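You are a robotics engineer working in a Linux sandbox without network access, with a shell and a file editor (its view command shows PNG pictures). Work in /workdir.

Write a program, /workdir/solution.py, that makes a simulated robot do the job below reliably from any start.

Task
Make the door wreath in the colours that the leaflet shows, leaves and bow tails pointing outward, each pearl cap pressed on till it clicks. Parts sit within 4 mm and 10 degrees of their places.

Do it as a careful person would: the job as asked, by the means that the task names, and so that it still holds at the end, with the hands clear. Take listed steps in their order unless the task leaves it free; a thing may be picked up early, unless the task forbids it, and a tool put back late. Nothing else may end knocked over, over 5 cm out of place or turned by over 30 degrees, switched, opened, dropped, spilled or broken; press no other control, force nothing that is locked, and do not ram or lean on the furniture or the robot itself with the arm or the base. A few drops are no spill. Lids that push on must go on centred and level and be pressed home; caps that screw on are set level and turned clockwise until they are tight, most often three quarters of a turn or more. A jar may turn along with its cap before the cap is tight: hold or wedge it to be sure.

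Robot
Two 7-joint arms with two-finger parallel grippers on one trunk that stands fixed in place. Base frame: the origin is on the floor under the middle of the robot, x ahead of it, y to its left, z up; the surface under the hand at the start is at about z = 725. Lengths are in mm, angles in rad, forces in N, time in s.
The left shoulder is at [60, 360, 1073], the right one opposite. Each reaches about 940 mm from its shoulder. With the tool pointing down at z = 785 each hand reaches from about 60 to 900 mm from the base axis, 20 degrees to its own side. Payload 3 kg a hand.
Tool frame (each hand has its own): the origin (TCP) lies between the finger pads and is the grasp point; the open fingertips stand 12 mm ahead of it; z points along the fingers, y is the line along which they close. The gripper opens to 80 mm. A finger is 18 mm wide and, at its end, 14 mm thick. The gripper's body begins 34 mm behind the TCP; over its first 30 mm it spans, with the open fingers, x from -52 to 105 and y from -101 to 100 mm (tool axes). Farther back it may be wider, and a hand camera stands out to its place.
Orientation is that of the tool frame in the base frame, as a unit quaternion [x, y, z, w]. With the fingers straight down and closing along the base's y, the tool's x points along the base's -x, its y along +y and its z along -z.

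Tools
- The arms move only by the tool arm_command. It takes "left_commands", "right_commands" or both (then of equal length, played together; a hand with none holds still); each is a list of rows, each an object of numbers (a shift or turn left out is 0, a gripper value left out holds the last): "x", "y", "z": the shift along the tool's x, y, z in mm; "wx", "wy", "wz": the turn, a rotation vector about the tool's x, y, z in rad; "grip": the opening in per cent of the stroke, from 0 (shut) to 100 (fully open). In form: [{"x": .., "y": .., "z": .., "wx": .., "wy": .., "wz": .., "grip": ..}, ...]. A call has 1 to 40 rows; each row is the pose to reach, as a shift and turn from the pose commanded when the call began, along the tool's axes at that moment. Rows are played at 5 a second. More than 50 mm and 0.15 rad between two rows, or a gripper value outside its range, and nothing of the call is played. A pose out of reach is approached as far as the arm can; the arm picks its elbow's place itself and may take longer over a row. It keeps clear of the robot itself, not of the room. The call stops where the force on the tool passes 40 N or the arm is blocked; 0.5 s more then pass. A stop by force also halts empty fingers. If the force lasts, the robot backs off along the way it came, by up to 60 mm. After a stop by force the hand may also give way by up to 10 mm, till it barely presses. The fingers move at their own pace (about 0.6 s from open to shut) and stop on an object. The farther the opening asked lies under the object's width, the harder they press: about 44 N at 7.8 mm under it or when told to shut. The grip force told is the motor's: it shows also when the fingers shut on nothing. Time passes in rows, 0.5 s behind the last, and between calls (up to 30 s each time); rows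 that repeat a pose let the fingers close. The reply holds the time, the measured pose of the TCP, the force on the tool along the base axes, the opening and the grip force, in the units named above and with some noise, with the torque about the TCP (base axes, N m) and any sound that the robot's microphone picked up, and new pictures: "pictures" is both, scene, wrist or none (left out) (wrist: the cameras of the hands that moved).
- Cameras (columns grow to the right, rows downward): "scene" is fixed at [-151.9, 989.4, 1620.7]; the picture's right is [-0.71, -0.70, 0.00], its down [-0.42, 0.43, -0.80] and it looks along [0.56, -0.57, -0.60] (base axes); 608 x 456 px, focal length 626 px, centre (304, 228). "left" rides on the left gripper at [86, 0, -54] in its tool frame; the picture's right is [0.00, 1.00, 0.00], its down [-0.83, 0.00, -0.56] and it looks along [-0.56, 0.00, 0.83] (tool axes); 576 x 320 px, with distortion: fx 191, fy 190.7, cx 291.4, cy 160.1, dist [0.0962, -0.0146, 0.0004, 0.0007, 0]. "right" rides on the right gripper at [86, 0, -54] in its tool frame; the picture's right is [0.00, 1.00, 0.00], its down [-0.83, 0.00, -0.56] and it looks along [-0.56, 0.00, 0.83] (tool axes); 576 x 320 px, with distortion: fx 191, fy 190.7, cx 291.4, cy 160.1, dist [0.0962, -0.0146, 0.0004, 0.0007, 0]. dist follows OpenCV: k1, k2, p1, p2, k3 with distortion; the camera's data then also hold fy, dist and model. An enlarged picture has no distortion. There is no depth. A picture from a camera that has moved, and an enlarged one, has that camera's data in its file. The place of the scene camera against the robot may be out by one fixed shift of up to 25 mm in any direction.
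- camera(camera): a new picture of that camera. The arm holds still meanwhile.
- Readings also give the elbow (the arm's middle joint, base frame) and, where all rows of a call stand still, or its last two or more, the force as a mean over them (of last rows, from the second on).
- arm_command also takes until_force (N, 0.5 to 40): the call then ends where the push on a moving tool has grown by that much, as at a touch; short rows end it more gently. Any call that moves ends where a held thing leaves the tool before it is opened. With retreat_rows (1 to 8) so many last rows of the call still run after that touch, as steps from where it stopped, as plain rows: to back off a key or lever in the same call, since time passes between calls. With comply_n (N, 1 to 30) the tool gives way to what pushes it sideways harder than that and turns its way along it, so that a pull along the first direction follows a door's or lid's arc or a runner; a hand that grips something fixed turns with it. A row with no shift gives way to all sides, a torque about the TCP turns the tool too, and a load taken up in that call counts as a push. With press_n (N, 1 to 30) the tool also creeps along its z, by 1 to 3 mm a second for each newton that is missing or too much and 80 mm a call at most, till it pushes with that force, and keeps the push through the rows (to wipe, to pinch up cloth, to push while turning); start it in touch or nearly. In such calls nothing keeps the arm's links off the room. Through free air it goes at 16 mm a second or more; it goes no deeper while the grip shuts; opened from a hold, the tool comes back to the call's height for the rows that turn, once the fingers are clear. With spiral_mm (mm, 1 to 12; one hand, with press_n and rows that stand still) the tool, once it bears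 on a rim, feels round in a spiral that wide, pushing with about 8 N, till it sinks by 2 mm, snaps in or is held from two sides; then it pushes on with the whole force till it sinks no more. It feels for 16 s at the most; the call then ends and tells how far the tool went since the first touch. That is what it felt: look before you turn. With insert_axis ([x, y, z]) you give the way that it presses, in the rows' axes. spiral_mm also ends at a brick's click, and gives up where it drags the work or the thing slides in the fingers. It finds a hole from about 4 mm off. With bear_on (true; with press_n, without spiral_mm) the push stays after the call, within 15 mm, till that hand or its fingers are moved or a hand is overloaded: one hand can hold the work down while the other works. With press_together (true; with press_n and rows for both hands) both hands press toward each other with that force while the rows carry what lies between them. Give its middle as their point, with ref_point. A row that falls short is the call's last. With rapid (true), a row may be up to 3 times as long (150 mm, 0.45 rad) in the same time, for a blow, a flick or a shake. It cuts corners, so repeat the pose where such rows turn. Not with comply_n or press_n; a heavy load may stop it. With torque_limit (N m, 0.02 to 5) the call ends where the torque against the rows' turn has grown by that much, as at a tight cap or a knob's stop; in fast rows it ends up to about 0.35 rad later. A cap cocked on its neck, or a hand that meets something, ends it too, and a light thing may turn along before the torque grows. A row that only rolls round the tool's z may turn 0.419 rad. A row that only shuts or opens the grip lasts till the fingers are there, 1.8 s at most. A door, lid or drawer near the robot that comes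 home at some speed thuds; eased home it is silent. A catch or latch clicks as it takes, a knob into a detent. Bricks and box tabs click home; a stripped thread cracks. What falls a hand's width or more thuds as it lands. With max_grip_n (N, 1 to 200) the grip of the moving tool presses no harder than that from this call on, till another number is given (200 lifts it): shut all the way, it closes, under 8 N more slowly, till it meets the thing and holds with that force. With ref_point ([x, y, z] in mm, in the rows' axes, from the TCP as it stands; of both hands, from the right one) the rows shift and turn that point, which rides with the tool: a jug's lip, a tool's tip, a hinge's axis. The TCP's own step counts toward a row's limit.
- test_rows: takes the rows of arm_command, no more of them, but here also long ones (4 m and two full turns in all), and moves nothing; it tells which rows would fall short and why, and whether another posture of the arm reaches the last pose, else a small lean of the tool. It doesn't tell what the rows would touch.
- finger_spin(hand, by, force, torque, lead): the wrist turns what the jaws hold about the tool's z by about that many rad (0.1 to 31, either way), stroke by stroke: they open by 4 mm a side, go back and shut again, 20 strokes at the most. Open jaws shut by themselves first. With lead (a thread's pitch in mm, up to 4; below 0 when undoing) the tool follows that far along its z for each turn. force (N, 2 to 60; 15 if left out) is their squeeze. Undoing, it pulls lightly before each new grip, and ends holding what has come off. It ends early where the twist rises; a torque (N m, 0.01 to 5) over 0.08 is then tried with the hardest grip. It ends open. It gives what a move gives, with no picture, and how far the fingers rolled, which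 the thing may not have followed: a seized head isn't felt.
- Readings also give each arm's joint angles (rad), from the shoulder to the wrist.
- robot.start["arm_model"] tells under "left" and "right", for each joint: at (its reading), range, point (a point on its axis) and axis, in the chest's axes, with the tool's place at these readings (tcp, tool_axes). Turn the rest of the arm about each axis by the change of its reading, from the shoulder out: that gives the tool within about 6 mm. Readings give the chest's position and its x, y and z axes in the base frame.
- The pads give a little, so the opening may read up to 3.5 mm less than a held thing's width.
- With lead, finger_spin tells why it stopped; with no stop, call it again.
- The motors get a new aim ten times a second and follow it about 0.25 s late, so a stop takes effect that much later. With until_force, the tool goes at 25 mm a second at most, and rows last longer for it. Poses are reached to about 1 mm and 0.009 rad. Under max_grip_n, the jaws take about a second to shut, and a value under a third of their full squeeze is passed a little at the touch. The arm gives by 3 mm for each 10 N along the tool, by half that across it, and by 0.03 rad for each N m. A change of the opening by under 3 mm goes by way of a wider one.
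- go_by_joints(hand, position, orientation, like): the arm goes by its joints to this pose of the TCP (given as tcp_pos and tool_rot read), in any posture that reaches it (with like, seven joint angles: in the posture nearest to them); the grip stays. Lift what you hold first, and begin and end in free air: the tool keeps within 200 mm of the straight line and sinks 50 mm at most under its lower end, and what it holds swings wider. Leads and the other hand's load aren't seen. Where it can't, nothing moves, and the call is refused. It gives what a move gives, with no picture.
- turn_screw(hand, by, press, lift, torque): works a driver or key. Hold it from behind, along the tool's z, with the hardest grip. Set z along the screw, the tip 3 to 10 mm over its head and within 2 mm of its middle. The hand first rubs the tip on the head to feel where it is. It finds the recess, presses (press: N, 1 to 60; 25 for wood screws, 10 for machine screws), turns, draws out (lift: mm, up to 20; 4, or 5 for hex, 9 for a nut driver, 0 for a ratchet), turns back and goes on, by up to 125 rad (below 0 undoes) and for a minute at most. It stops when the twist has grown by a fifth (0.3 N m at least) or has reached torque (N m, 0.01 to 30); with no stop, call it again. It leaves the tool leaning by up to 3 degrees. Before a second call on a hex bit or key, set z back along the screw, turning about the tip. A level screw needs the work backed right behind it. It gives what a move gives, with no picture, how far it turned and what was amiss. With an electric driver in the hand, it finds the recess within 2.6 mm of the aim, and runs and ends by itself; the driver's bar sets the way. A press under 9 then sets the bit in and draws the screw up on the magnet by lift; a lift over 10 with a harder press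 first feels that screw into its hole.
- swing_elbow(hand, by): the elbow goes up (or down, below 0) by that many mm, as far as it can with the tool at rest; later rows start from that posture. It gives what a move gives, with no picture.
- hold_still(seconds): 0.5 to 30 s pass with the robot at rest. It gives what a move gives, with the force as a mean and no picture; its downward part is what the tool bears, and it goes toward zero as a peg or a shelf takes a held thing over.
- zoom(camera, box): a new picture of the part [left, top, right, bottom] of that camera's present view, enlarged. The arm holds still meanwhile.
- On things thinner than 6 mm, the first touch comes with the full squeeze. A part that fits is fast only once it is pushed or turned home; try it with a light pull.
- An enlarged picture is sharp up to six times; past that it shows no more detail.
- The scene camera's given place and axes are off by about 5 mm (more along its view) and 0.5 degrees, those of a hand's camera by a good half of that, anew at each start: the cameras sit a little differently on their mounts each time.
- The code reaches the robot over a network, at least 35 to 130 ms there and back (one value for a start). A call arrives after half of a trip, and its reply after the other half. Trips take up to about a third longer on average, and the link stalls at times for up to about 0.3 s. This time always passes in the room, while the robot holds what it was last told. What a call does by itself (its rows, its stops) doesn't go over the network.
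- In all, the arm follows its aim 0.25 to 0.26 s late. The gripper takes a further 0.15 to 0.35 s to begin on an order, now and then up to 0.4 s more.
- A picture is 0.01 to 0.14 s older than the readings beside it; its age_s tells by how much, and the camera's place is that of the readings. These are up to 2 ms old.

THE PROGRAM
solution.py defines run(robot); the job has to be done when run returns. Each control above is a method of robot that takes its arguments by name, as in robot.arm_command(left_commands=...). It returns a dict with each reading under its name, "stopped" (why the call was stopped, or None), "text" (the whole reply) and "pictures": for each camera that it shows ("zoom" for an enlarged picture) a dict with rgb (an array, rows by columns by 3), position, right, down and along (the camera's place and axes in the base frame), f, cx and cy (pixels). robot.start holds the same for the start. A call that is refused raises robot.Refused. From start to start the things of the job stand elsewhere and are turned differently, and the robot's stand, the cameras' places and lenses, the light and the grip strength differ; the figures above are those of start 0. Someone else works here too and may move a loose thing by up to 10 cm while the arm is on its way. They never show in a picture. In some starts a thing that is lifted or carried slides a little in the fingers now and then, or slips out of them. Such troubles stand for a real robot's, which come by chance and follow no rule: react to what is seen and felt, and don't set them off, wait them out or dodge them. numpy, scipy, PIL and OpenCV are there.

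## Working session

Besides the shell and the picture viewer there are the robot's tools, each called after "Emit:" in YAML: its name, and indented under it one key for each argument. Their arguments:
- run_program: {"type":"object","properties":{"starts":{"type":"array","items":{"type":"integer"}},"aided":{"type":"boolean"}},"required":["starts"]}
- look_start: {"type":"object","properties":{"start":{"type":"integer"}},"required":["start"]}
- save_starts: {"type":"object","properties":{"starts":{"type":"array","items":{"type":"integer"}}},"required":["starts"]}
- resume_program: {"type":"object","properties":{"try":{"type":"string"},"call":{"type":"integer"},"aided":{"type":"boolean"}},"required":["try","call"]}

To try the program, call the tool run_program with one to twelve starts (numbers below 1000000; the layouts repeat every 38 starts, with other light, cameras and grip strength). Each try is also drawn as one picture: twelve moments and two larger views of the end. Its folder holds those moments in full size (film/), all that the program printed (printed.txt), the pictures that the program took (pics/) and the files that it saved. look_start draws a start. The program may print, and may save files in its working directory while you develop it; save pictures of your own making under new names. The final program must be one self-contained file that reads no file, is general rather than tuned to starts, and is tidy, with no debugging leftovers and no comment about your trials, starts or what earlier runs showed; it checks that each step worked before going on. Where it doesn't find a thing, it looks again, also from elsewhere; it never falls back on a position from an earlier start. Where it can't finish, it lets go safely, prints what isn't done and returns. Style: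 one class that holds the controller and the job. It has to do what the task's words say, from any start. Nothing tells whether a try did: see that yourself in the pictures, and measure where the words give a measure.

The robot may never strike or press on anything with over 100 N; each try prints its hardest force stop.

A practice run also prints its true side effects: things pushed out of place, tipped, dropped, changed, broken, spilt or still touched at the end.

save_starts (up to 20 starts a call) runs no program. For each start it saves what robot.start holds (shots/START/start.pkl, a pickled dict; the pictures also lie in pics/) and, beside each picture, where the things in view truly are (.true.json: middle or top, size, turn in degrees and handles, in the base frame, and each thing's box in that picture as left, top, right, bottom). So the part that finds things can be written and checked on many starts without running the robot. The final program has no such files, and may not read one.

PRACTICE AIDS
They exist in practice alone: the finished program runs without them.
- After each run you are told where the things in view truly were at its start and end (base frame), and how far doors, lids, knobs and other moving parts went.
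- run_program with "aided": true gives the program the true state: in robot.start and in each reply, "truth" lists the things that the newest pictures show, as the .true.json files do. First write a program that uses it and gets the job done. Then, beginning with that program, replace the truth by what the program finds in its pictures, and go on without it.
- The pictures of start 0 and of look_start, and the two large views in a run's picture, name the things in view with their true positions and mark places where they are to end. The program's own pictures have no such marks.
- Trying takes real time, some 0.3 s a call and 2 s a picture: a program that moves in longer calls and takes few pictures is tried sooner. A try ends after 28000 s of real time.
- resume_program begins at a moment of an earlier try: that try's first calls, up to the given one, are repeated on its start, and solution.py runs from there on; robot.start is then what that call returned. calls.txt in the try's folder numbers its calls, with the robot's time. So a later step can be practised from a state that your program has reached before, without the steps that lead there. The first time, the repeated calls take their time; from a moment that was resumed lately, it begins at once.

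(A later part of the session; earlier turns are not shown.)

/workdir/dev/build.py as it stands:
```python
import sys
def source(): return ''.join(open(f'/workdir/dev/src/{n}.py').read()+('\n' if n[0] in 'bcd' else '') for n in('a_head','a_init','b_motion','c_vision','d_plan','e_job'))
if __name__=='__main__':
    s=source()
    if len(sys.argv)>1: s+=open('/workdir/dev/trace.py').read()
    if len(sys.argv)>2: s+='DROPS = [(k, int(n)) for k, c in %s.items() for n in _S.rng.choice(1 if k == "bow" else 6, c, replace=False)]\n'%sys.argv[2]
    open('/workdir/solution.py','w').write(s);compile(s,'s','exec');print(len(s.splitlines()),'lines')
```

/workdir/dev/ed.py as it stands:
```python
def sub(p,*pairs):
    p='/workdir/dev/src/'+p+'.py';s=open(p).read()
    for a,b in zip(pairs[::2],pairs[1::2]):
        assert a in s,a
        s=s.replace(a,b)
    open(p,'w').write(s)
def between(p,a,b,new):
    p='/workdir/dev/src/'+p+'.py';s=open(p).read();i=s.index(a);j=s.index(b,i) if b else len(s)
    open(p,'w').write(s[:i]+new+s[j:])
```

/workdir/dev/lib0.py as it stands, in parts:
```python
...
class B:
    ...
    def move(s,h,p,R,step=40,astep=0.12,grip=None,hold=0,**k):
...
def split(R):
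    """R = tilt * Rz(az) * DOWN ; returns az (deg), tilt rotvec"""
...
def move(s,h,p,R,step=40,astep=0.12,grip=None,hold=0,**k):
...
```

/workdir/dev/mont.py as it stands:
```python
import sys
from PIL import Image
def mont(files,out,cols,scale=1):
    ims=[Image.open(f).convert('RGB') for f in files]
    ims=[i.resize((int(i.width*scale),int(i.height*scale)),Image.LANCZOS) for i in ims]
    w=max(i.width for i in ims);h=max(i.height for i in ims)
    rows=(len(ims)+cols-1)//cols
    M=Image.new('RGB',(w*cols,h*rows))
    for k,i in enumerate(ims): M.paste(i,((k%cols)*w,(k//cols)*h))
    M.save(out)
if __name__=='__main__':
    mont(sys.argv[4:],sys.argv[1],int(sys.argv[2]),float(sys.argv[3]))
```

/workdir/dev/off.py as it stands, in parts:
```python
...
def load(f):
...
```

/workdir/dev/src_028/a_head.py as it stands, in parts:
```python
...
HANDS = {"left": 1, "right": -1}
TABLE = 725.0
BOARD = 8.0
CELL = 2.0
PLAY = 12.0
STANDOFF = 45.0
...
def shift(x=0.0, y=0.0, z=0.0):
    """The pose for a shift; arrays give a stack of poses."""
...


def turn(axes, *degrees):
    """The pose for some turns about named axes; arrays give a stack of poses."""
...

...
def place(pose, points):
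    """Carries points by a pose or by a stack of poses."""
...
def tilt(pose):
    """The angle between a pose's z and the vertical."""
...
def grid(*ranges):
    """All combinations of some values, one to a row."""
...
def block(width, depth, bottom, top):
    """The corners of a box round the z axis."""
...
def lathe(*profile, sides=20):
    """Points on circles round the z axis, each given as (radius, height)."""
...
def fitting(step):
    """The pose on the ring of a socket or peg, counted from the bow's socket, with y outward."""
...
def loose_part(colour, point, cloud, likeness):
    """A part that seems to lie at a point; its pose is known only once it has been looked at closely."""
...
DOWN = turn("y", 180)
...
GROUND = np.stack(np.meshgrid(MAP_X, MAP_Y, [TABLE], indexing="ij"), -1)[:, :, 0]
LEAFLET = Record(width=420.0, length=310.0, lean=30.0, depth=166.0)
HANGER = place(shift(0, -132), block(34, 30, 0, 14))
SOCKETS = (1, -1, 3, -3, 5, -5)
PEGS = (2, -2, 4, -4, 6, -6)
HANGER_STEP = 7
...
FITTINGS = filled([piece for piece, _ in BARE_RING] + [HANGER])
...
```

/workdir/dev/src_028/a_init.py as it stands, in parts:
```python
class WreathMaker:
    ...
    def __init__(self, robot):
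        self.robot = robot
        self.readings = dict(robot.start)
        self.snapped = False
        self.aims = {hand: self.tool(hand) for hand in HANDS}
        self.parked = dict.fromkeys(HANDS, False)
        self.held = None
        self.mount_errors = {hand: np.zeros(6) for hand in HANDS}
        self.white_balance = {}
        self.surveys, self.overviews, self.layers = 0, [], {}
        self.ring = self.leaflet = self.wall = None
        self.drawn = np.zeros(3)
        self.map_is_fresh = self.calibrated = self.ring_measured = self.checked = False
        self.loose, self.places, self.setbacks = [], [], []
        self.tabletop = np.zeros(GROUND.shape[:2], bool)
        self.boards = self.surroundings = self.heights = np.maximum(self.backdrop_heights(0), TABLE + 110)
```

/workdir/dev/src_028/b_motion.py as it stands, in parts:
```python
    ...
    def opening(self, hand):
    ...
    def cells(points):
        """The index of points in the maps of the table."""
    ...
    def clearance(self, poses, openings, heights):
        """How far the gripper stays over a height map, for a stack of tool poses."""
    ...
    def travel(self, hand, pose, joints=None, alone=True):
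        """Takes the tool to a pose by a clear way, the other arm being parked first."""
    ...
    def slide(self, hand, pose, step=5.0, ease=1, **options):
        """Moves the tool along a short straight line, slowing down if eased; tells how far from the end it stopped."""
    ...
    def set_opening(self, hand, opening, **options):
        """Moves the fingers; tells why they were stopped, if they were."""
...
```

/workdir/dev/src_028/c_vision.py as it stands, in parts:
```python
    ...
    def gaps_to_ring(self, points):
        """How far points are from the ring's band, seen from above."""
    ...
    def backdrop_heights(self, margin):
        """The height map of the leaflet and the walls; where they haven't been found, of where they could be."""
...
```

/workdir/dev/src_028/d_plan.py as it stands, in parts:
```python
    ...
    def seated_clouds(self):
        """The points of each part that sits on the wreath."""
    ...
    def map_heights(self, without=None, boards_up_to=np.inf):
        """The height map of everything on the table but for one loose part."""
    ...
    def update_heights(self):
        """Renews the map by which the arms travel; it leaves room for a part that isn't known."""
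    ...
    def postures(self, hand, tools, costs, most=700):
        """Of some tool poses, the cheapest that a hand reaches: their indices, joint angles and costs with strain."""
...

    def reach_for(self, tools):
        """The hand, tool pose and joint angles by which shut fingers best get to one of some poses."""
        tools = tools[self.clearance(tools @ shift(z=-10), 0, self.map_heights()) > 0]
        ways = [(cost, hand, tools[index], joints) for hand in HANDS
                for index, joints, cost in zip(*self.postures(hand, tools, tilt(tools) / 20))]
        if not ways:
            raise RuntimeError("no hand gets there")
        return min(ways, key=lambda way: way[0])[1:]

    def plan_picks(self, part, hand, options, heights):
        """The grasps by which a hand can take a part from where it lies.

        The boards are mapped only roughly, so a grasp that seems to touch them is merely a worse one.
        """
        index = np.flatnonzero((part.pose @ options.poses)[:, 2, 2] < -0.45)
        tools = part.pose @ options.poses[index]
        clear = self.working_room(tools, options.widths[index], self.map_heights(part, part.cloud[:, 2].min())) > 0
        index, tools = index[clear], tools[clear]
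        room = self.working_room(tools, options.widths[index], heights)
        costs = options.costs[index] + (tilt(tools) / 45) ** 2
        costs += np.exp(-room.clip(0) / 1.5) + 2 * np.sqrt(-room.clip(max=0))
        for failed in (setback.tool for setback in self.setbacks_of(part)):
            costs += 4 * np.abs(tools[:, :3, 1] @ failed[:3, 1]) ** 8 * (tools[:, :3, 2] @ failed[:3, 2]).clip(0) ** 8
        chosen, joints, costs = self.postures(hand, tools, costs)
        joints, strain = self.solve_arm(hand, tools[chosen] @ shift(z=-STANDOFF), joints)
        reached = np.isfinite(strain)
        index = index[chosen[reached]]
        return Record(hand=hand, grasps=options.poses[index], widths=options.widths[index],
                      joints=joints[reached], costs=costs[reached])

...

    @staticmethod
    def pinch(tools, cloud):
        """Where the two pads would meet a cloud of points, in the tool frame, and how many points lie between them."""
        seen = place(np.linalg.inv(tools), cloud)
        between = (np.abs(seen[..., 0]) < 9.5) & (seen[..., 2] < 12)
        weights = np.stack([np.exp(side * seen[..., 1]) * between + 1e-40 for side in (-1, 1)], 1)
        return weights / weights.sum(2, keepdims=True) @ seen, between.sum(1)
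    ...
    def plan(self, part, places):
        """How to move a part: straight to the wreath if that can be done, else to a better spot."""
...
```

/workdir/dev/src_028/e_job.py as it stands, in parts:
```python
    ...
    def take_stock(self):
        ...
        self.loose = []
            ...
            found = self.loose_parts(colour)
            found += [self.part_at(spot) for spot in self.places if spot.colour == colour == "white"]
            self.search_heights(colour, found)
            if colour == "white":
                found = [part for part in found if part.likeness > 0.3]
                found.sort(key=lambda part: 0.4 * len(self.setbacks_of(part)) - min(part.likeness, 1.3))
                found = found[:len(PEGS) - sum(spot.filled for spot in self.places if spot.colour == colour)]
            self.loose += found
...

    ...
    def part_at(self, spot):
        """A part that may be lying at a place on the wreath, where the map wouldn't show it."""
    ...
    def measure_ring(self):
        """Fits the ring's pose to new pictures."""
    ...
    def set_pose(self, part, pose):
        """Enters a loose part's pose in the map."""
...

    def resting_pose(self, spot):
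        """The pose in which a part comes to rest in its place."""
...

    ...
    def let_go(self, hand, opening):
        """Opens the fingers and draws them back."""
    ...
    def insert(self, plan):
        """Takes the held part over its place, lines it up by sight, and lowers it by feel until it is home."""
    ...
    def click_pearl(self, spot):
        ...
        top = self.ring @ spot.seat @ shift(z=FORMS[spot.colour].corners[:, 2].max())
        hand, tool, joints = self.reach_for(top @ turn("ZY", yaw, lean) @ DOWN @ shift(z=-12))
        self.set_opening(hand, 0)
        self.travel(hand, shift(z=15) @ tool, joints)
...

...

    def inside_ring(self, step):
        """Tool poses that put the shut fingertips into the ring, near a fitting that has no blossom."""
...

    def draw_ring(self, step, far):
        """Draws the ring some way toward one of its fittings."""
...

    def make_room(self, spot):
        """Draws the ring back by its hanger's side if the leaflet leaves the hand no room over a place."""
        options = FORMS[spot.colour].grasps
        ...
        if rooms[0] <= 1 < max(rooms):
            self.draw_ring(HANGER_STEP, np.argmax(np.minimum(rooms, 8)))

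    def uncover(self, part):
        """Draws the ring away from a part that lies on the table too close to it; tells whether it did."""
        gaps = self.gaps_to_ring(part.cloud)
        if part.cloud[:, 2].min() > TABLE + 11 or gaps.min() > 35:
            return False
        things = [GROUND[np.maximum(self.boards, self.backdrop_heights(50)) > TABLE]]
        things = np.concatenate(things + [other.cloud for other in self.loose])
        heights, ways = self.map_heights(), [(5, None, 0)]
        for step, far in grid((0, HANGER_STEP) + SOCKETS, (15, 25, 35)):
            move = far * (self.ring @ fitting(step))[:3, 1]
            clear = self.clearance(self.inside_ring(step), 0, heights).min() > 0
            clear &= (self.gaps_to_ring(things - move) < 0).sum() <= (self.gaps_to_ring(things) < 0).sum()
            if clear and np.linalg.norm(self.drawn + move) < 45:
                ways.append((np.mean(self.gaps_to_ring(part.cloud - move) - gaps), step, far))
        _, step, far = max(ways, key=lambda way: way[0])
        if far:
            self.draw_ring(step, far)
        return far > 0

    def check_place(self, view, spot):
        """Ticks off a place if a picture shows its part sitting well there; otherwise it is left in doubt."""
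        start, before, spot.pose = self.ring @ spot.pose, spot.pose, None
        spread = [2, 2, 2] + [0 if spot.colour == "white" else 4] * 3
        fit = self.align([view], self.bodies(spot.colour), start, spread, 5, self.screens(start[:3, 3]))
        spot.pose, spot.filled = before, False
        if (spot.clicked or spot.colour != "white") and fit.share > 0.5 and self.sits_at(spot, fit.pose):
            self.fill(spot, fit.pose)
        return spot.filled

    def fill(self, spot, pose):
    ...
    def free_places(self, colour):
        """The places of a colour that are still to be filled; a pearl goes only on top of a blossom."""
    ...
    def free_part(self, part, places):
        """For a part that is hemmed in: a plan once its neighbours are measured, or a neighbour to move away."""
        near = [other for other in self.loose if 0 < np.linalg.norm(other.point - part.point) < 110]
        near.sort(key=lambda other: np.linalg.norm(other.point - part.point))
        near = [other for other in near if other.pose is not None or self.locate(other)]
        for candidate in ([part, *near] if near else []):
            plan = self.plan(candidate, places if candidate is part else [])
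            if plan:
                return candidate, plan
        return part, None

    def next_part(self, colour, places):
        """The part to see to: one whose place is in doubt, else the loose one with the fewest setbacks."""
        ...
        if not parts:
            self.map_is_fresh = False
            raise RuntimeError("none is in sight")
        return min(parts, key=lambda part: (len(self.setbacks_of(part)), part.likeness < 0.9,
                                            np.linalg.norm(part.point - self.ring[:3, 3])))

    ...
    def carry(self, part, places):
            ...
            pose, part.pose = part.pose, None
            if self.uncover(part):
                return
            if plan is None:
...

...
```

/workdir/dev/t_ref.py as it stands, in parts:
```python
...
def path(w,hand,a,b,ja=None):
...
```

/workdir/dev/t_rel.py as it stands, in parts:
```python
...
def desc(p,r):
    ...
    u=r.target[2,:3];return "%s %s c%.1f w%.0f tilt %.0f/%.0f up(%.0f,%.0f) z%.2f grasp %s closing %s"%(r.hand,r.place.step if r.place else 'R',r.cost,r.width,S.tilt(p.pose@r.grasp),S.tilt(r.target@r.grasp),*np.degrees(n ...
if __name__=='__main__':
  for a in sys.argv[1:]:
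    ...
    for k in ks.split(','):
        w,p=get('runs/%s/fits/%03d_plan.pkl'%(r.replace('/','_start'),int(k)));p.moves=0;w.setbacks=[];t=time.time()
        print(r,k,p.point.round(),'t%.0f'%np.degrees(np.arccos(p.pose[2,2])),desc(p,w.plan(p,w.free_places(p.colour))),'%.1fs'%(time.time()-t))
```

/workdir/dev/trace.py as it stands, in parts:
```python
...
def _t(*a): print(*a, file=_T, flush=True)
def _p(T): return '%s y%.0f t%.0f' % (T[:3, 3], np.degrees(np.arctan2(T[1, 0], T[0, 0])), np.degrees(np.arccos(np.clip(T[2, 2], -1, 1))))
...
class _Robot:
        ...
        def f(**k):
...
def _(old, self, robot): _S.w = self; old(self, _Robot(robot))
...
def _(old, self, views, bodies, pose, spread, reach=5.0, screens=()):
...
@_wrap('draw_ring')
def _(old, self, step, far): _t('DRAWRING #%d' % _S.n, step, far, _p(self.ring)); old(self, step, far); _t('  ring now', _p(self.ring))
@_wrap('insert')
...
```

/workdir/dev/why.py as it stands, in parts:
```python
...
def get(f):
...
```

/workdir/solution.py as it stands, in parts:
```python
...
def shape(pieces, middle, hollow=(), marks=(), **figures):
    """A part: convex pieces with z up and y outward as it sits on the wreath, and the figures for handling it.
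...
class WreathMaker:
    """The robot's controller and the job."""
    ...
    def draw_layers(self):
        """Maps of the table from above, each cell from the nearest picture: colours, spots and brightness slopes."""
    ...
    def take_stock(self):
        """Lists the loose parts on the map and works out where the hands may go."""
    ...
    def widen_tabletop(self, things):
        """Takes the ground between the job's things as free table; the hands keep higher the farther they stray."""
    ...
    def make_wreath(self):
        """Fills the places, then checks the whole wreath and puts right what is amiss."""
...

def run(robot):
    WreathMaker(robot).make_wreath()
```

```bash
cd /workdir; cat > /tmp/e.py <<'E'
import sys;sys.path.insert(0,'dev')
from ed import *
sub('a_head','block(34, 30, 0, 14))','block(34, 30, 0, 6.5))')
sub('a_init','''        self.drawn = np.zeros(3)
''','''        self.drawn, self.misses = np.zeros(3), 0
''')
between('d_plan','    def reach_for(','    def plan_picks(','''    def reach_for(self, tools, openings, costs):
        """The hand, tool pose and joint angles by which the fingers best get to one of some poses."""
        clear = self.clearance(tools, openings, self.map_heights()) > 0
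        tools, costs = tools[clear], (costs + tilt(tools) / 20)[clear]
        ways = [(cost, hand, tools[index], joints) for hand in HANDS
                for index, joints, cost in zip(*self.postures(hand, tools, costs))]
        if not ways:
            raise RuntimeError("no hand gets there")
        return min(ways, key=lambda way: way[0])[1:]

''')
sub('e_job','''        hand, tool, joints = self.reach_for(top @ turn("ZY", yaw, lean) @ DOWN @ shift(z=-12))
''','''        hand, above, joints = self.reach_for(top @ turn("ZY", yaw, lean) @ DOWN @ shift(z=-22), 0, 0)
        tool = above @ shift(z=10)
''','''            found += [self.part_at(spot) for spot in self.places if spot.colour == colour == "white"]
''','''            if colour == "white":
                seeds = place(self.ring @ fitting(np.arange(14)), np.array([[0, 10, 33]]))
                found += [loose_part(colour, seed[0], seed, 0.3) for seed in seeds]
''')
between('e_job','    def inside_ring(','    def make_room(','''    def draw_ring(self, move):
        """Shifts the ring over the table, holding it by its band, by a bare socket or by the part in a socket."""
        holds = [(HANGER_STEP, 11, 40)] + [(spot.step, 35 if spot.filled else 18, 16) for spot in self.places
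                                          if spot.step not in PEGS and spot.filled == (spot.pose is not None)]
        index, yaw, lean = grid(range(len(holds)), (0, 180), (0, -10, 10)).T
        step, height, width = np.array(holds)[index.astype(int)].T
        tools = self.ring @ fitting(step) @ shift(z=height) @ turn("ZY", yaw, lean) @ DOWN @ shift(z=-12)
        leverage = np.abs(np.cross((self.ring @ fitting(step))[:, :3, 1], move)[:, 2]) / np.linalg.norm(move)
        hand, tool, joints = self.reach_for(tools, width + PLAY + 4, (height > 30) * (2 + leverage))
        width = width[np.abs(tools - tool).max((1, 2)).argmin()]
        self.set_opening(hand, width + PLAY + 4)
        self.travel(hand, tool @ shift(z=-STANDOFF), joints)
        self.ring_measured = self.checked = False
        if self.slide(hand, tool, ease=2, until_force=5) < 2:
            self.set_opening(hand, 0, max_grip_n=20)
            if abs(self.opening(hand) - width) < 7:
                self.slide(hand, shift(*move) @ tool, step=2, until_force=15)
                gone = (self.aims[hand] - tool)[:3, 3] * [1, 1, 0]
                self.ring, self.drawn = shift(*gone) @ self.ring, self.drawn + gone
        self.let_go(hand, width + PLAY)
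        self.update_heights()
        self.measure_ring()

''')
sub('e_job','self.draw_ring(HANGER_STEP, np.argmax(np.minimum(rooms, 8)))','self.draw_ring(-np.argmax(np.minimum(rooms, 8)) * self.ring[:3, 1])',
'"""Draws the ring back by its hanger\'s side if the leaflet','"""Draws the ring back toward its hanger if the leaflet')
between('e_job','    def uncover(','    def check_place(','''    def uncover(self, part):
        """Draws the ring away from a part that lies on the table too close to it; tells whether it did.

        Where there is no room for that, the ring pushes the part some way off, to be drawn back from it next time.
        """
        covered = self.gaps_to_ring(GROUND) < 0
        covered[self.cells(np.concatenate([place(self.ring, FITTINGS)] + self.seated_clouds()))] = True
        room = np.minimum(ndimage.distance_transform_edt(~covered) * CELL, 20)
        moves = lathe((15, 0), (25, 0), (35, 0), sides=16)
        now, away, toward = (room[self.cells(part.cloud - way * moves[:, None])].mean(1) for way in (0, 1, -1))
        worth = np.maximum(away - now, (toward - now) / 3) - np.linalg.norm(moves, axis=1) / 20
        things = [GROUND[np.maximum(self.boards, self.backdrop_heights(35)) > TABLE]]
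        things = np.concatenate(things + [other.cloud for other in self.loose if other is not part])
        things = things[self.gaps_to_ring(things) < 35]
        worth *= (self.gaps_to_ring(things - moves[:, None]) < 0).sum(1) <= (self.gaps_to_ring(things) < 0).sum()
        worth *= np.linalg.norm(self.drawn + moves, axis=1) < 45
        if worth.max() > 1:
            self.draw_ring(moves[worth.argmax()])
        return worth.max() > 1

    def search_on(self, trouble):
        """Asks for a new map; after some vain searches, it first draws the ring off whatever its leaves hide."""
        self.map_is_fresh, self.misses = False, self.misses + 1
        if self.misses in (3, 6):
            hidden = place(self.ring @ fitting(np.array(SOCKETS)), np.array([[0, 30, 0]]))[:, 0]
            self.uncover(loose_part("white", hidden[0], hidden, 0))
        raise RuntimeError(trouble)

''')
sub('e_job','''            self.map_is_fresh = False
            raise RuntimeError("none is in sight")
''','''            self.search_on("none is in sight")
''','''            self.map_is_fresh = False
            raise RuntimeError("it isn't where it was")
        spot =''','''            self.search_on("it isn't where it was")
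        self.misses = 0
        spot =''','''        """For a part that is hemmed in: a plan once its neighbours are measured, or a neighbour to move away."""
''','''        """For a part that is hemmed in: a plan once its neighbours are measured, or a neighbour to move away.

        If it lies on top of the wreath, a leaf beside it counts as loose again.
        """
        for spot in self.places:
            leaf = self.part_at(spot)
            beside = np.linalg.norm((leaf.point - part.point)[:2]) < 35
            if spot.colour == "green" and spot.filled and beside and not self.on_table(part):
                spot.filled, spot.pose = False, None
                self.loose.append(leaf)
''','''            if self.uncover(part):
''','''            if self.on_table(part) and self.uncover(part):
''','''    def resting_pose(self, spot):''','''    @staticmethod
    def on_table(part):
        """Whether a part that has been measured reaches down to the table or a board."""
        return part.cloud[:, 2].min() < TABLE + BOARD + 3

    def resting_pose(self, spot):''')
s=open('dev/trace.py').read()
s=s.replace("def _(old, self, step, far): _t('DRAWRING #%d' % _S.n, step, far, _p(self.ring)); old(self, step, far)","def _(old, self, move): _t('DRAWRING #%d' % _S.n, *move[:2].round(), _p(self.ring)); old(self, move)")
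open('dev/trace.py','w').write(s)
E
python /tmp/e.py; cat > dev/t_unc2.py <<'E'
import sys;sys.path.insert(0,'dev')
from t_rel import *
class Stop(Exception): pass
def prep(w):
    w.setbacks=[];w.set_opening=lambda *a,**k:None
    def tr(h,t,j): print(' hold',h,S.place(np.linalg.inv(w.ring),(t@S.shift(z=57))[None,:3,3])[0].round(),'t%.0f'%S.tilt(t),end=' ');raise Stop
    w.travel=tr;old=w.draw_ring
    def draw(m):
        print('draw',m[:2].round(),end='')
        try: old(m)
        except Stop: w.ring=S.shift(*m)@w.ring;w.drawn=w.drawn+m
    w.draw_ring=draw
if __name__=='__main__':
  for a in sys.argv[1:]:
    r,k=a.split(':');w,p=get('runs/%s/fits/%03d_plan.pkl'%(r.replace('/','_start'),int(k)));prep(w);p.moves=0
    if r=='028/9': w.drawn=np.array([22,-26,0.])
    print(a,p.colour,end=' ');t=time.time()
    if w.on_table(p):
        w.uncover(p);print('%.1fs'%(time.time()-t),desc(p,w.plan(p,w.free_places(p.colour)))[:30])
    else:
        def loc(o):
            s=[s for s in w.places if s.colour==o.colour and np.linalg.norm(w.part_at(s).point-o.point)<1][0];w.set_pose(o,w.resting_pose(s));return True
        w.locate=loc;q,pl=w.free_part(p,w.free_places(p.colour));print(q.colour,desc(q,pl))
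        w.loose=[q];w.set_pose(q,pl.target);print('  back',desc(q,w.plan(q,w.free_places('green'))))
    h=S.place(w.ring@S.fitting(np.array(S.SOCKETS)),np.array([[0,30,0]]))[:,0]
    w.loose=[]
    for i in range(8):
        try: w.search_on('x')
        except RuntimeError as e: print(e,end=' ')
    print()
E
python dev/t_unc2.py 028/10:098 028/10:154 028/10:157 028/9:184
```

```text
028/10:098 purple draw [-18. -18.] hold left [  0. 100.  18.] t0 0.1s right R c11.3 w55 tilt 10/10 u
x x draw [-25.  25.] hold left [ -0. 100.  18.] t0 x x x draw [ 13. -32.] hold left [  0. 100.  18.] t0 x x x 
028/10:154 white draw [-14.   6.] hold left [  0. 100.  18.] t0 0.1s NONE
x x draw [-13. -32.] hold left [  0. 100.  18.] t0 x x x draw [-13.  32.] hold left [ -0. 100.  18.] t0 x x x 
028/10:157 white white left R c5.2 w18 tilt 23/45 up(20,0) z0.94 grasp [12.7  0.  13.4] closing [0. 1. 0.]
  back left 3 c0.2 w18 tilt 15/5 up(-0,-0) z1.00 grasp [ 0.9  0.  18. ] closing [0. 1. 0.]
x x draw [-32. -13.] hold left [  0. 100.  18.] t0 x x x draw [ 32. -13.] hold left [  0. 100.  18.] t0 x x x 
028/9:184 white draw [-11.  11.] hold left [ -0. 100.  18.] t0 0.1s NONE
x x draw [13. 32.] hold left [ -0. 100.  18.] t0 x x x draw [ -0. -35.] hold left [  0. 100.  18.] t0 x x x 
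```

```bash
cd /workdir; cat > /tmp/a.py <<'E'
import sys;sys.path.insert(0,'dev')
from t_unc2 import *
for a in ('028/10:154','028/9:184'):
    r,k=a.split(':');self,part=get('runs/%s/fits/%03d_plan.pkl'%(r.replace('/','_start'),int(k)))
    from types import SimpleNamespace
    globals().update({k:getattr(S,k) for k in('GROUND','place','FITTINGS','ndimage','CELL','lathe','TABLE')})
    covered = self.gaps_to_ring(GROUND) < 0
    covered[self.cells(np.concatenate([place(self.ring, FITTINGS)] + self.seated_clouds()))] = True
    room = np.minimum(ndimage.distance_transform_edt(~covered) * CELL, 20)
    moves = lathe((15, 0), (25, 0), (35, 0), sides=16)
    now, away, toward = (room[self.cells(part.cloud - way * moves[:, None])].mean(1) for way in (0, 1, -1))
    print(self.ring[:2,3],now[0]);print((away-now).reshape(3,16).round())
    for th in [GROUND[self.boards>TABLE],GROUND[self.backdrop_heights(35) > TABLE]]+[o.cloud for o in self.loose if o is not part]:
        print(((self.gaps_to_ring(th - moves[:, None]) < 0).sum(1) - (self.gaps_to_ring(th) < 0).sum()).reshape(3,16))
E
python /tmp/a.py
```

```text
[500.72 137.96] 13.760295164944303
[[-11. -11. -10.  -6.  -1.   3.   6.   6.   6.   5.   3.  -2.  -7. -10. -11. -11.]
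 [-14. -14. -13. -11.  -5.   3.   6.   6.   6.   6.   5.  -0.  -9. -13. -14. -14.]
 [-14. -14. -14. -14.  -9.   2.   6.   6.   6.   6.   6.   3.  -7. -13. -14. -14.]]
[[0 0 0 0 0 0 0 0 0 0 0 0 0 0 0 0]
 [0 0 0 0 0 0 0 0 0 0 0 0 0 0 0 0]
 [0 0 0 0 0 0 0 0 0 0 0 0 0 0 0 0]]
[[0 0 0 0 0 0 0 0 0 0 0 0 0 0 0 0]
 [0 0 0 0 0 0 0 0 0 0 0 0 0 0 0 0]
 [0 0 0 0 0 0 0 0 0 0 0 0 0 0 0 0]]
[[0 0 0 0 0 0 0 0 0 0 0 0 0 0 0 0]
 [0 0 0 0 0 0 0 0 0 0 0 0 0 0 0 0]
 [0 0 0 0 0 0 0 0 0 0 0 0 0 0 0 0]]
[[0 0 0 0 0 0 0 0 0 0 0 0 0 0 0 0]
 [0 0 0 0 0 0 0 0 0 0 0 0 0 0 0 0]
 [0 0 0 0 0 0 0 0 0 0 0 0 0 0 0 0]]
[[  0   0   0   0   0   0   0   0  -7 -33 -45 -46 -46 -46 -31  -6]
 [  0   0   0   0   0   0   0   0 -25 -46 -46 -46 -46 -46 -46 -24]
 [  0   0   0 -29 -29  -2   0   0 -40 -46 -46 -46 -46 -46 -46 -46]]
[[148 188 199 189 148  95  29 -23 -51 -54 -54 -54 -54 -54  13  88]
 [249 288 296 286 244 171  70 -20 -54 -54 -54 -54 -54 -54  54 171]
 [309 315 308 308 309 236 118  -6 -54 -54 -54 -54 -54 -47 104 240]]
[667.49 105.94] 9.073404219146003
[[ 6.  1. -2. -5. -7. -8. -9. -9. -9. -8. -5.  0.  5.  8. 10.  9.]
 [ 5. -4. -8. -8. -9. -9. -9. -9. -9. -8. -3.  4.  9. 11. 11. 10.]
 [ 7. -3. -8. -9. -9. -9. -9. -9. -9. -7.  3.  9. 11. 11. 11. 11.]]
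[[  0   0   0   0   0   0   0   0   0   0   0   0   0   0   0   0]
 [  0   0   0   0   0   0   0   0   0   0   0  17  43  16   0   0]
 [  0   0   0   0   0   0   0   0   0   0  29 181 255 197  40   0]]
[[ 16   4   0   0   0   0   0   0   0   0   0   0   0   0   0   0]
 [205 176  72   0   0   0   0   0   0   0   0   0   0   0  28 138]
 [509 447 248  25   0   0   0   0   0   0   0   0   0   0 150 380]]
[[0 0 0 0 0 0 0 0 0 0 0 0 0 0 0 0]
 [0 0 0 0 0 0 0 0 0 0 0 0 0 0 0 0]
 [0 0 0 0 0 0 0 0 0 0 0 0 0 0 0 0]]
```

```bash
cd /workdir; python - <<'E'
import sys;sys.path.insert(0,'dev')
from ed import *
sub('e_job','* CELL, 20)\n        moves','* CELL, 30)\n        moves')
E
cat > dev/resume2.py <<'E'
"""python dev/resume2.py 028/17 200 [extra code]: dev build that goes on from a survey of an earlier try; prints the call to resume at"""
import sys,os,glob,re;sys.path.insert(0,'/workdir/dev')
from build import source
r=sys.argv[1].replace('/','_start');k=int(sys.argv[2]);n=int(r.split('start')[1])
ks=[int(f[-11:-8]) for f in sorted(glob.glob('/workdir/runs/%s/fits/*_map.png'%r))];calls=re.findall(r'STOCK #(\d+)',open('/workdir/runs/%s/trace.txt'%r).read());print(list(zip(ks,calls))[:18],'resume at',calls[ks.index(k)])
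s=source()+open('/workdir/dev/trace.py').read()+'''
def run(robot):
    base = pickle.load(open('/workdir/shots/%d/start.pkl', 'rb'))
    robot.start = {**base, **{k: v for k, v in robot.start.items() if k != 'pictures'}}
    self = WreathMaker(robot); d = pickle.load(open('/workdir/runs/%s/fits/%03d.pkl', 'rb'))
    for v in d['views']: v.rgb = cv2.imdecode(v.png, -1); v.hidden = np.unpackbits(v.hid)[:v.rgb.shape[0] * v.rgb.shape[1]].reshape(v.rgb.shape[:2]) > 0; v.scores = {}
    self.white_balance, self.mount_errors, self.ring, self.places, self.leaflet, self.wall, self.overviews = (d[k] for k in ('wb', 'me', 'ring', 'places', 'leaflet', 'wall', 'views'))
    self.map_is_fresh = self.calibrated = self.ring_measured = True; self.draw_layers(); self.widen_tabletop(np.array([[400, 400, 725.], [750, 400, 725], [400, -200, 725], [750, -200, 725]])); self.take_stock()
    %s
    self.make_wreath()
'''%(n,r,k,sys.argv[3] if len(sys.argv)>3 else 'pass')
open('/workdir/solution.py','w').write(s);compile(s,'s','exec')
E
ls shots | tr '\n' ' ' | cut -c1-300; python dev/resume2.py 028/10 088;python dev/resume2.py 028/9 002;  python dev/resume2.py 028/23 180; python dev/resume2.py 028/17 200
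```

```text
0 1 10 11 113 12 13 14 15 16 17 18 19 2 20 200 201 202 203 204 205 206 207 208 209 21 210 211 212 213 214 215 216 217 218 219 22 220 221 222 223 224 225 226 227 228 229 23 230 231 232 233 234 235 236 237 238 239 24 240 241 242 243 244 245 246 247 248 249 25 250 251 252 253 254 255 256 257 258 26 27 
[(2, '48'), (4, '92'), (35, '284'), (77, '498'), (107, '683'), (128, '825'), (141, '942'), (155, '1056'), (169, '1174'), (180, '1261')] resume at 48
[(2, '48'), (4, '92'), (22, '214'), (49, '389'), (60, '478'), (88, '644'), (116, '803'), (127, '896'), (145, '1020'), (156, '1114'), (172, '1248'), (180, '1323'), (184, '1379'), (188, '1435'), (189, '1482'), (193, '1538'), (197, '1594'), (198, '1641')] resume at 1323
[(2, '48'), (4, '92'), (15, '187'), (57, '407'), (68, '499'), (96, '664'), (115, '829'), (133, '952'), (153, '1108'), (157, '1165'), (168, '1258'), (179, '1352'), (200, '1486'), (202, '1540'), (206, '1597'), (210, '1654'), (211, '1702'), (215, '1759')] resume at 1486Traceback (most recent call last):
  File "/workdir/dev/resume2.py", line 5, in <module>
    ks=[int(f[-11:-8]) for f in sorted(glob.glob('/workdir/runs/%s/fits/*_map.png'%r))];calls=re.findall(r'STOCK #(\d+)',open('/workdir/runs/%s/trace.txt'%r).read());print(list(zip(ks,calls))[:18],'resume at',calls[ks.index(k)])
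                                                                                                                                                                                                                       ~~~~~~~~^^^
ValueError: 88 is not in list
```

Emit:
resume_program:
  try: "028_start17"
  call: 1486

```text
start 17: the program ran to its end; ended at 2784 s after 296 calls; force stops 0; side effects: none; picture: runs/029_start17/film.png
truly, at the start (base frame, mm): wreath ring middle [627.0, 136.0, 741.0], turned -92.0 degrees; pink blossom middle [412.0, 366.0, 733.0], turned -86.0 degrees; leaf sprig middle [663.0, -76.0, 746.0], turned 20.0 degrees; yellow blossom middle [573.0, 324.0, 741.0], turned -19.0 degrees; leaf sprig middle [663.0, -419.0, 733.0], turned 118.0 degrees; purple blossom middle [864.0, 391.0, 733.0], turned -38.0 degrees; leaf sprig middle [888.0, -249.0, 733.0], turned -79.0 degrees; purple blossom middle [627.0, 511.0, 741.0], turned 78.0 degrees; leaf sprig middle [654.0, -198.0, 741.0], turned 65.0 degrees; yellow blossom middle [785.0, 498.0, 738.0], turned -147.0 degrees; leaf sprig middle [560.0, -43.0, 741.0], turned 94.0 degrees; pink blossom middle [683.0, 345.0, 741.0], turned 169.0 degrees; leaf sprig middle [531.0, -335.0, 733.0], turned 136.0 degrees; ribbon bow middle [764.0, -385.0, 740.0], turned -59.0 degrees; pearl cap middle [620.0, 594.0, 734.0], turned 28.0 degrees; pearl cap middle [682.0, 668.0, 734.0], turned 144.0 degrees
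truly, at the end (base frame, mm): wreath ring middle [644.0, 118.0, 741.0], turned -90.0 degrees; pink blossom middle [568.0, 196.0, 747.0], turned 128.0 degrees; leaf sprig middle [524.0, 170.0, 752.0], turned 64.0 degrees; yellow blossom middle [652.0, 20.0, 747.0], turned -77.0 degrees; leaf sprig middle [604.0, 234.0, 752.0], turned 13.0 degrees; purple blossom middle [721.0, 161.0, 747.0], turned 86.0 degrees; leaf sprig middle [704.0, 211.0, 752.0], turned -39.0 degrees; purple blossom middle [721.0, 75.0, 747.0], turned 94.0 degrees; leaf sprig middle [604.0, 3.0, 752.0], turned 167.0 degrees; yellow blossom middle [653.0, 216.0, 747.0], turned -164.0 degrees; leaf sprig middle [524.0, 67.0, 752.0], turned 116.0 degrees; pink blossom middle [568.0, 40.0, 747.0], turned 111.0 degrees; leaf sprig middle [704.0, 25.0, 752.0], turned -142.0 degrees; ribbon bow middle [514.0, 119.0, 754.0], turned -90.0 degrees; pearl cap middle [568.0, 40.0, 759.0], turned 2.0 degrees; pearl cap middle [720.0, 75.0, 759.0], turned 136.0 degrees
white pearl: it isn't where it was
white pearl: it isn't where it was
white pearl: it isn't where it was
The wreath is done.
```

```bash
cd /workdir; python dev/sm.py 029/17; grep -A12 DRAWRING runs/029_start17/trace.txt | cut -c1-170;  python dev/resume2.py 028/23 180
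```

```text
029_start17 4 plain; #296 clearing the hands True clock 2784 cpu 27 rss 297
get SURVEY | whi !#7 it isn't where it was | whi SURVEY L4:.00 L5:.00 L6:.00 !#64 it isn't where it was | whi SURVEY L8:.00 L9:.00 L10:.00 RING25.0/-25.0 R11:.58/3.4 !#136 it isn't where it was | whi SURVEY #190 lRELAY c15.1 t10/10 | whi #209 lRELAY c4.1 t39/25
DRAWRING #121 25.0 -25.0 [606.1 139.2 725. ] y89 t0
  #122 draw_ring/set_opening r [ 390.1 -319.6 1169.7] F [0.3 0.1 0.4] w 31.9 
  #125 draw_ring/slide r [506.5 139.6 755. ] F [-0.3  0.1 -0.6] w 31.9 
  #126 draw_ring/set_opening r [506.6 139.7 755.1] F [ 0.1 -1.1  1.6] w 14.8 
  #127 draw_ring/slide r [531.1 115.1 754.9] F [ 0.  -0.3 -0.5] w 14.8 
  #128 let_go/set_opening r [531.2 115.2 754.9] F [ 0.3 -0.1  0.2] w 27.6 
  #129 withdraw/slide r [532.3 115.9 798.5] F [0.5 0.8 0. ] w 27.6 
  fit 11 follow_ring q0.58 [ 3.4 -0.2 -0.   0.   0.   0.3] 
  ring now [631.2 117.9 725. ] y90 t0
TROUBLE #136 white pearl: it isn't where it was ['move_a_part', 'search_on']
-- #136 white pearl False clock 2537 cpu 15 rss 282
STOCK #183 [631.2 117.9 725. ] y90 t0 leaflet [835.8 127.7 725. ] y-5 t0 wall [ 500. -514.  725.] y-90 t0 [0, 1, 1, 0, 0, 0] [-1.2  1.3  2.9 -0.1  0.1  0. ] [ 2.4  0.4  4
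  fit 13 locate white [597.7 270.3 737. ] q1.00 [588.9 270.  733.6] y-173 t84 low 724.8 
[(2, '48'), (4, '92'), (22, '214'), (49, '389'), (60, '478'), (88, '644'), (116, '803'), (127, '896'), (145, '1020'), (156, '1114'), (172, '1248'), (180, '1323'), (184, '1379'), (188, '1435'), (189, '1482'), (193, '1538'), (197, '1594'), (198, '1641')] resume at 1323
```

Emit:
resume_program:
  try: "028_start23"
  call: 1323

```text
start 23: the program ran to its end; ended at 5063 s after 2160 calls; force stops 0; side effects: none; picture: runs/030_start23/film.png
truly, at the start (base frame, mm): wreath ring middle [543.0, 34.0, 741.0], turned -77.0 degrees; pink blossom middle [882.0, 297.0, 733.0], turned -133.0 degrees; leaf sprig middle [571.0, -446.0, 733.0], turned 87.0 degrees; yellow blossom middle [818.0, 475.0, 741.0], turned 100.0 degrees; leaf sprig middle [661.0, -343.0, 741.0], turned 135.0 degrees; purple blossom middle [704.0, 280.0, 741.0], turned -8.0 degrees; leaf sprig middle [862.0, -273.0, 737.0], turned 176.0 degrees; purple blossom middle [706.0, 579.0, 733.0], turned -70.0 degrees; leaf sprig middle [584.0, -197.0, 740.0], turned 110.0 degrees; yellow blossom middle [553.0, 358.0, 737.0], turned 50.0 degrees; leaf sprig middle [764.0, 17.0, 733.0], turned 162.0 degrees; pink blossom middle [848.0, 7.0, 733.0], turned -89.0 degrees; leaf sprig middle [727.0, -521.0, 733.0], turned 117.0 degrees; ribbon bow middle [542.0, -282.0, 735.0], turned -104.0 degrees; pearl cap middle [536.0, 530.0, 734.0], turned -20.0 degrees; pearl cap middle [707.0, 422.0, 742.0], turned 55.0 degrees
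truly, at the end (base frame, mm): wreath ring middle [530.0, 49.0, 741.0], turned -78.0 degrees; pink blossom middle [472.0, -43.0, 747.0], turned -175.0 degrees; leaf sprig middle [570.0, 153.0, 752.0], turned -27.0 degrees; yellow blossom middle [519.0, 146.0, 747.0], turned 29.0 degrees; leaf sprig middle [423.0, -25.0, 752.0], turned 128.0 degrees; purple blossom middle [614.0, 22.0, 747.0], turned -16.0 degrees; leaf sprig middle [402.0, 76.0, 752.0], turned 76.0 degrees; purple blossom middle [596.0, 107.0, 747.0], turned -85.0 degrees; leaf sprig middle [515.0, -72.0, 752.0], turned 179.0 degrees; yellow blossom middle [559.0, -45.0, 747.0], turned 50.0 degrees; leaf sprig middle [608.0, -28.0, 752.0], turned -130.0 degrees; pink blossom middle [440.0, 111.0, 747.0], turned -155.0 degrees; leaf sprig middle [468.0, 155.0, 752.0], turned 25.0 degrees; ribbon bow middle [403.0, 23.0, 754.0], turned -77.0 degrees; pearl cap middle [596.0, 108.0, 759.0], turned -80.0 degrees; pearl cap middle [440.0, 111.0, 759.0], turned 167.0 degrees
white pearl: the grip is 0 mm wide
white pearl: it isn't where it was
white pearl: the grip is 0 mm wide
white pearl: it isn't where it was
white pearl: it isn't where it was
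white pearl: it isn't where it was
white pearl: it isn't where it was
white pearl: it isn't where it was
white pearl: it isn't where it was
white pearl: it isn't where it was
white pearl: it isn't where it was
white pearl: it isn't where it was
white pearl: it isn't where it was
white pearl: it isn't where it was
white pearl: it isn't where it was
white pearl: it isn't where it was
white pearl: it isn't where it was
white pearl: it isn't where it was
white pearl: it isn't where it was
white pearl: it isn't where it was
white pearl: it isn't where it was
white pearl: it isn't where it was
white pearl: it isn't where it was
white pearl: it isn't where it was
white pearl: it isn't where it was
white pearl: it isn't where it was
white pearl: it isn't where it was
white pearl: it isn't where it was
white pearl: it isn't where it was
white pearl: it isn't where it was
white pearl: it isn't where it was
white pearl: it isn't where it was
white pearl: it isn't where it was
Not done: white pearl, the last check
```

```bash
cd /workdir; python dev/sm.py 030/23 | cut -c1-1500; grep -E "locate|PLAN|pick/|TROUBLE|DRAW|now|<genexpr>" runs/030_start23/trace.txt | head -40 | cut -c1-190; ls runs/030_start23/fits | grep -E "locate|pick" | head -20
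```

```text
030_start23 3 plain; #2160 clearing the hands True clock 5063 cpu 176 rss 308
get SURVEY | whi #7 lRELAY c13.5 t11/30 !#16 the grip is 0 mm wide | whi NONE RING-32.0/-13.0 | whi L7:.14 L8:.16 L9:.14 !#44 it isn't where it was | whi SURVEY #96 rRELAY c17.9 t30/35 !#104 the grip is 0 mm wide | whi NONE RING-10.0/23.0 | whi #130 rRELAY c17.9 t22/22 RING13.0/-32.0 | whi L18:.35 L19:.27 L20:.00 !#152 it isn't where it was | whi SURVEY !#205 it isn't where it was | whi SURVEY #258 rRELAY c22.8 t30/30 RING-13.0/32.0 | whi L26:.36 L27:.38 L28:.33 !#281 it isn't where it was | whi SURVEY #334 lRELAY c19.1 t22/22 RING13.0/-32.0 | whi #354 lRELAY c19.8 t30/30 RING13.0/-32.0 | whi L54:.43 L55:.00 L56:.31 !#421 it isn't where it was | whi SURVEY L58:.25 L59:.47 L60:.31 !#478 it isn't where it was | whi SURVEY L62:.54 RING32.0/13.0 !#545 it isn't where it was | whi SURVEY #597 rRELAY c22.7 t30/30 RING-13.0/32.0 | whi L68:.38 L69:.38 L70:.30 !#620 it isn't where it was | whi SURVEY L72:.00 L73:.00 L74:.00 !#677 it isn't where it was | whi SURVEY L76:.24 L77:.44 L78:.28 RING32.0/13.0 !#747 it isn't where it was | whi SURVEY #799 rRELAY c19.6 t30/30 RING13.0/-32.0 | whi L83:.00 L84:.00 L85:.00 !#822 it isn't where it was | whi SURVEY !#875 it isn't where it was | whi SURVEY L89:.24 L90:.33 L91:.28 RING32.0/13.0 !#945 it isn't where it was | whi SURVEY #997 rRELAY c22.8 t30/30 RING-13.0/32.0 | che C105:.56 | whi L109:.43 L110:.34 L111:.33 !#1035 it isn't where it was | whi SURVEY L113:.00 L114:.00 L115:.55 !#1091 it isn't where it was | whi SURVEY #1144 lRELAY c19.2 t22
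  fit 2 locate white [691.6  69.4 738. ] q0.85 [684.5  69.2 738.5] y-3 t121 low 725.0 
PLAN #7 white left to RELAY cost 13.5 w 18 tilt 11/30 grasp [14.5  0.   6.5] y0 t70 target [ 470.1 -152.8  733.4] y-120 t80
  #8 pick/set_opening l [708.1  70.8 805.9] F [-0.4 -0.6  0.5] w 30.0 
  #12 pick/slide l [697.3  68.7 748.1] F [-0.6  0.1 -0.5] w 30.0 
  #13 <genexpr>/set_opening l [699.9  68.2 754.5] F [-0.8 -0.5  1.5] w 0.0 stopped in row 3 (left hand): the held thing left the tool; the commanded pose is now the measured one
  #14 <genexpr>/set_opening l [699.8  68.2 754.6] F [0.2 0.3 1.7] w 0.0 
TROUBLE #16 white pearl: the grip is 0 mm wide ['move_a_part', 'carry', 'pick']
  fit 5 locate white [691.4  68.8 734.5] q0.88 [680.6  69.4 736.4] y-4 t103 low 725.5 
PLAN #22 white NONE
DRAWRING #22 -32.0 -13.0 [559.9  43.7 725. ] y102 t0
  ring now [527.7  29.8 725. ] y102 t0
  fit 7 locate white [688.3  68.8 734.6] q0.14 [674.1  71.2 730.3] y22 t0 low 730.3 
  fit 8 locate white [688.3  68.8 734.6] q0.16 [677.4  67.5 731.2] y89 t0 low 731.2 
  fit 9 locate white [688.3  68.8 734.6] q0.14 [678.3  73.  721.7] y171 t0 low 721.7 
TROUBLE #44 white pearl: it isn't where it was ['move_a_part', 'search_on']
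  fit 11 locate white [659.4  58.6 734. ] q0.92 [650.6  61.2 733.3] y168 t84 low 724.5 
PLAN #96 white right to RELAY cost 17.9 w 13 tilt 30/35 grasp [15.2 -1.1 18.6] y166 t66 target [466.5 241.5 733.3] y-159 t79
  #97 pick/set_opening r [643.3  57.2 802.3] F [0.6 0.4 0.3] w 25.2 
  #101 pick/slide r [668.8  58.5 750. ] F [-0.4 -0.2  1. ] w 25.2 
  #102 <genexpr>/set_opening r [668.8  59.2 749.7] F [ 0.1 -1.1  0.7] w 0.1 
TROUBLE #104 white pearl: the grip is 0 mm wide ['move_a_part', 'carry', 'pick']
  fit 14 locate white [658.4  59.6 734.2] q0.90 [649.6  61.7 736.5] y-38 t104 low 725.4 
PLAN #110 white NONE
DRAWRING #110 -10.0 23.0 [527.7  29.8 725. ] y102 t0
  ring now [518.8  51.1 725. ] y101 t0
  fit 16 locate white [655.7  56.9 734.5] q0.89 [644.2  79.4 732.7] y139 t80 low 724.3 
PLAN #130 white right to RELAY cost 17.9 w 14 tilt 22/22 grasp [14.9 -9.9 14.3] y-70 t91 target [ 483.7 -165.5  733.4] y-11 t80
DRAWRING #130 13.0 -32.0 [518.8  51.1 725. ] y101 t0
  ring now [531.3  19.4 725. ] y102 t0
  fit 18 locate white [650.2  74.2 734. ] q0.35 [650.2  69.8 715.9] y-98 t0 low 715.9 
  fit 19 locate white [650.2  74.2 734. ] q0.27 [633.   82.3 708.9] y-131 t0 low 708.9 
  fit 20 locate white [650.2  74.2 734. ] q0.00
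TROUBLE #152 white pearl: it isn't where it was ['move_a_part', 'search_on']
  fit 22 locate white [565.2 -77.6 774. ] q1.00 [573.4 -71.2 750.5] y-55 t0 low 750.5 
TROUBLE #205 white pearl: it isn't where it was ['move_a_part', 'search_on']
  fit 24 locate white [660.   47.9 738. ] q0.86 [654.4  54.3 734.5] y-42 t93 low 724.9 
PLAN #258 white right to RELAY cost 22.8 w 14 tilt 30/30 grasp [16.9 -7.6 11.9] y-54 t71 target [535.4  23.9 734.5] y-132 t93
DRAWRING #258 -13.0 32.0 [531.3  19.4 725. ] y102 t0
  ring now [517.8  50.3 725. ] y101 t0
  fit 26 locate white [660.3  48.9 734. ] q0.36 [653.   62.6 732.5] y-104 t104 low 721.5 
002_locate.jpg
003_pick.jpg
004_pick.jpg
005_locate.jpg
007_locate.jpg
008_locate.jpg
009_locate.jpg
011_locate.jpg
012_pick.jpg
013_pick.jpg
014_locate.jpg
016_locate.jpg
018_locate.jpg
019_locate.jpg
020_locate.jpg
022_locate.jpg
024_locate.jpg
026_locate.jpg
027_locate.jpg
028_locate.jpg
```

```bash
cd /workdir; sed -i 's/block(34, 30, 0, 6.5))/block(34, 30, 0, 4.5))/' dev/src/a_head.py; ks=$(ls runs/030_start23/fits | grep plan | cut -c1-3 | head -14 | tr '\n' ',' | sed 's/,$//'); python dev/t_rel.py 030/23:$ks | cut -c1-170; python dev/mont.py /tmp/m.png 2 0.7 runs/030_start23/fits/{002,005,011,016,024,014}_locate.jpg
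```

```text
030/23 002 [691.  69. 734.] t121 left R c13.1 w18 tilt 1/39 up(81,0) z0.16 grasp [11.1  0.   5.7] closing [0. 1. 0.] 1.5s
030/23 005 [688.  69. 735.] t103 left R c15.5 w17 tilt 10/33 up(80,-0) z0.17 grasp [11.8  0.  13.5] closing [-0.    1.   -0.01] 0.6s
030/23 011 [658.  60. 734.] t84 left R c15.1 w19 tilt 10/15 up(79,-1) z0.19 grasp [ 9.4 -1.2 11.7] closing [-0.03  0.97  0.26] 0.7s
030/23 014 [656.  57. 735.] t104 right R c19.4 w20 tilt 10/10 up(76,-0) z-0.24 grasp [10.4 -2.4  7.2] closing [0.17 0.73 0.66] 0.7s
030/23 016 [650.  74. 734.] t80 left R c14.8 w20 tilt 10/10 up(80,0) z0.17 grasp [ 9.3 -2.6 11. ] closing [-0.14  0.57  0.81] 0.7s
030/23 024 [660.  49. 734.] t93 right R c17.7 w21 tilt 10/10 up(87,-0) z-0.06 grasp [10.2 -2.6  8.7] closing [0.05 0.55 0.83] 0.7s
030/23 030 [649.  73. 734.] t80 left R c14.9 w20 tilt 10/10 up(80,0) z0.18 grasp [ 9.2 -2.7 11. ] closing [-0.15  0.54  0.83] 0.7s
030/23 032 [648.  74. 734.] t79 left R c14.9 w20 tilt 10/10 up(79,-0) z0.19 grasp [ 9.1 -2.5 11.3] closing [-0.15  0.65  0.74] 0.7s
030/23 066 [659.  48. 734.] t93 left R c17.6 w20 tilt 10/10 up(87,-0) z-0.05 grasp [10.2 -2.7  8.7] closing [0.05 0.43 0.9 ] 0.7s
030/23 081 [647.  74. 734.] t81 left R c14.7 w20 tilt 10/10 up(81,0) z0.16 grasp [ 9.3 -2.7 10.7] closing [-0.14  0.51  0.85] 0.7s
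030/23 094 [659.  47. 734.] t93 right R c17.6 w21 tilt 10/10 up(87,0) z-0.06 grasp [10.2 -2.6  8.8] closing [0.05 0.55 0.83] 0.7s
030/23 117 [648.  73. 734.] t80 left R c14.7 w20 tilt 10/10 up(80,-0) z0.18 grasp [ 9.2 -2.7 11. ] closing [-0.15  0.54  0.83] 0.7s
030/23 131 [659.  47. 734.] t93 right R c17.6 w21 tilt 10/10 up(87,-0) z-0.05 grasp [10.2 -2.6  8.8] closing [0.04 0.56 0.83] 0.7s
030/23 141 [648.  72. 734.] t80 left R c14.7 w20 tilt 10/10 up(80,-0) z0.18 grasp [ 9.2 -2.7 10.9] closing [-0.15  0.51  0.84] 0.7s
```

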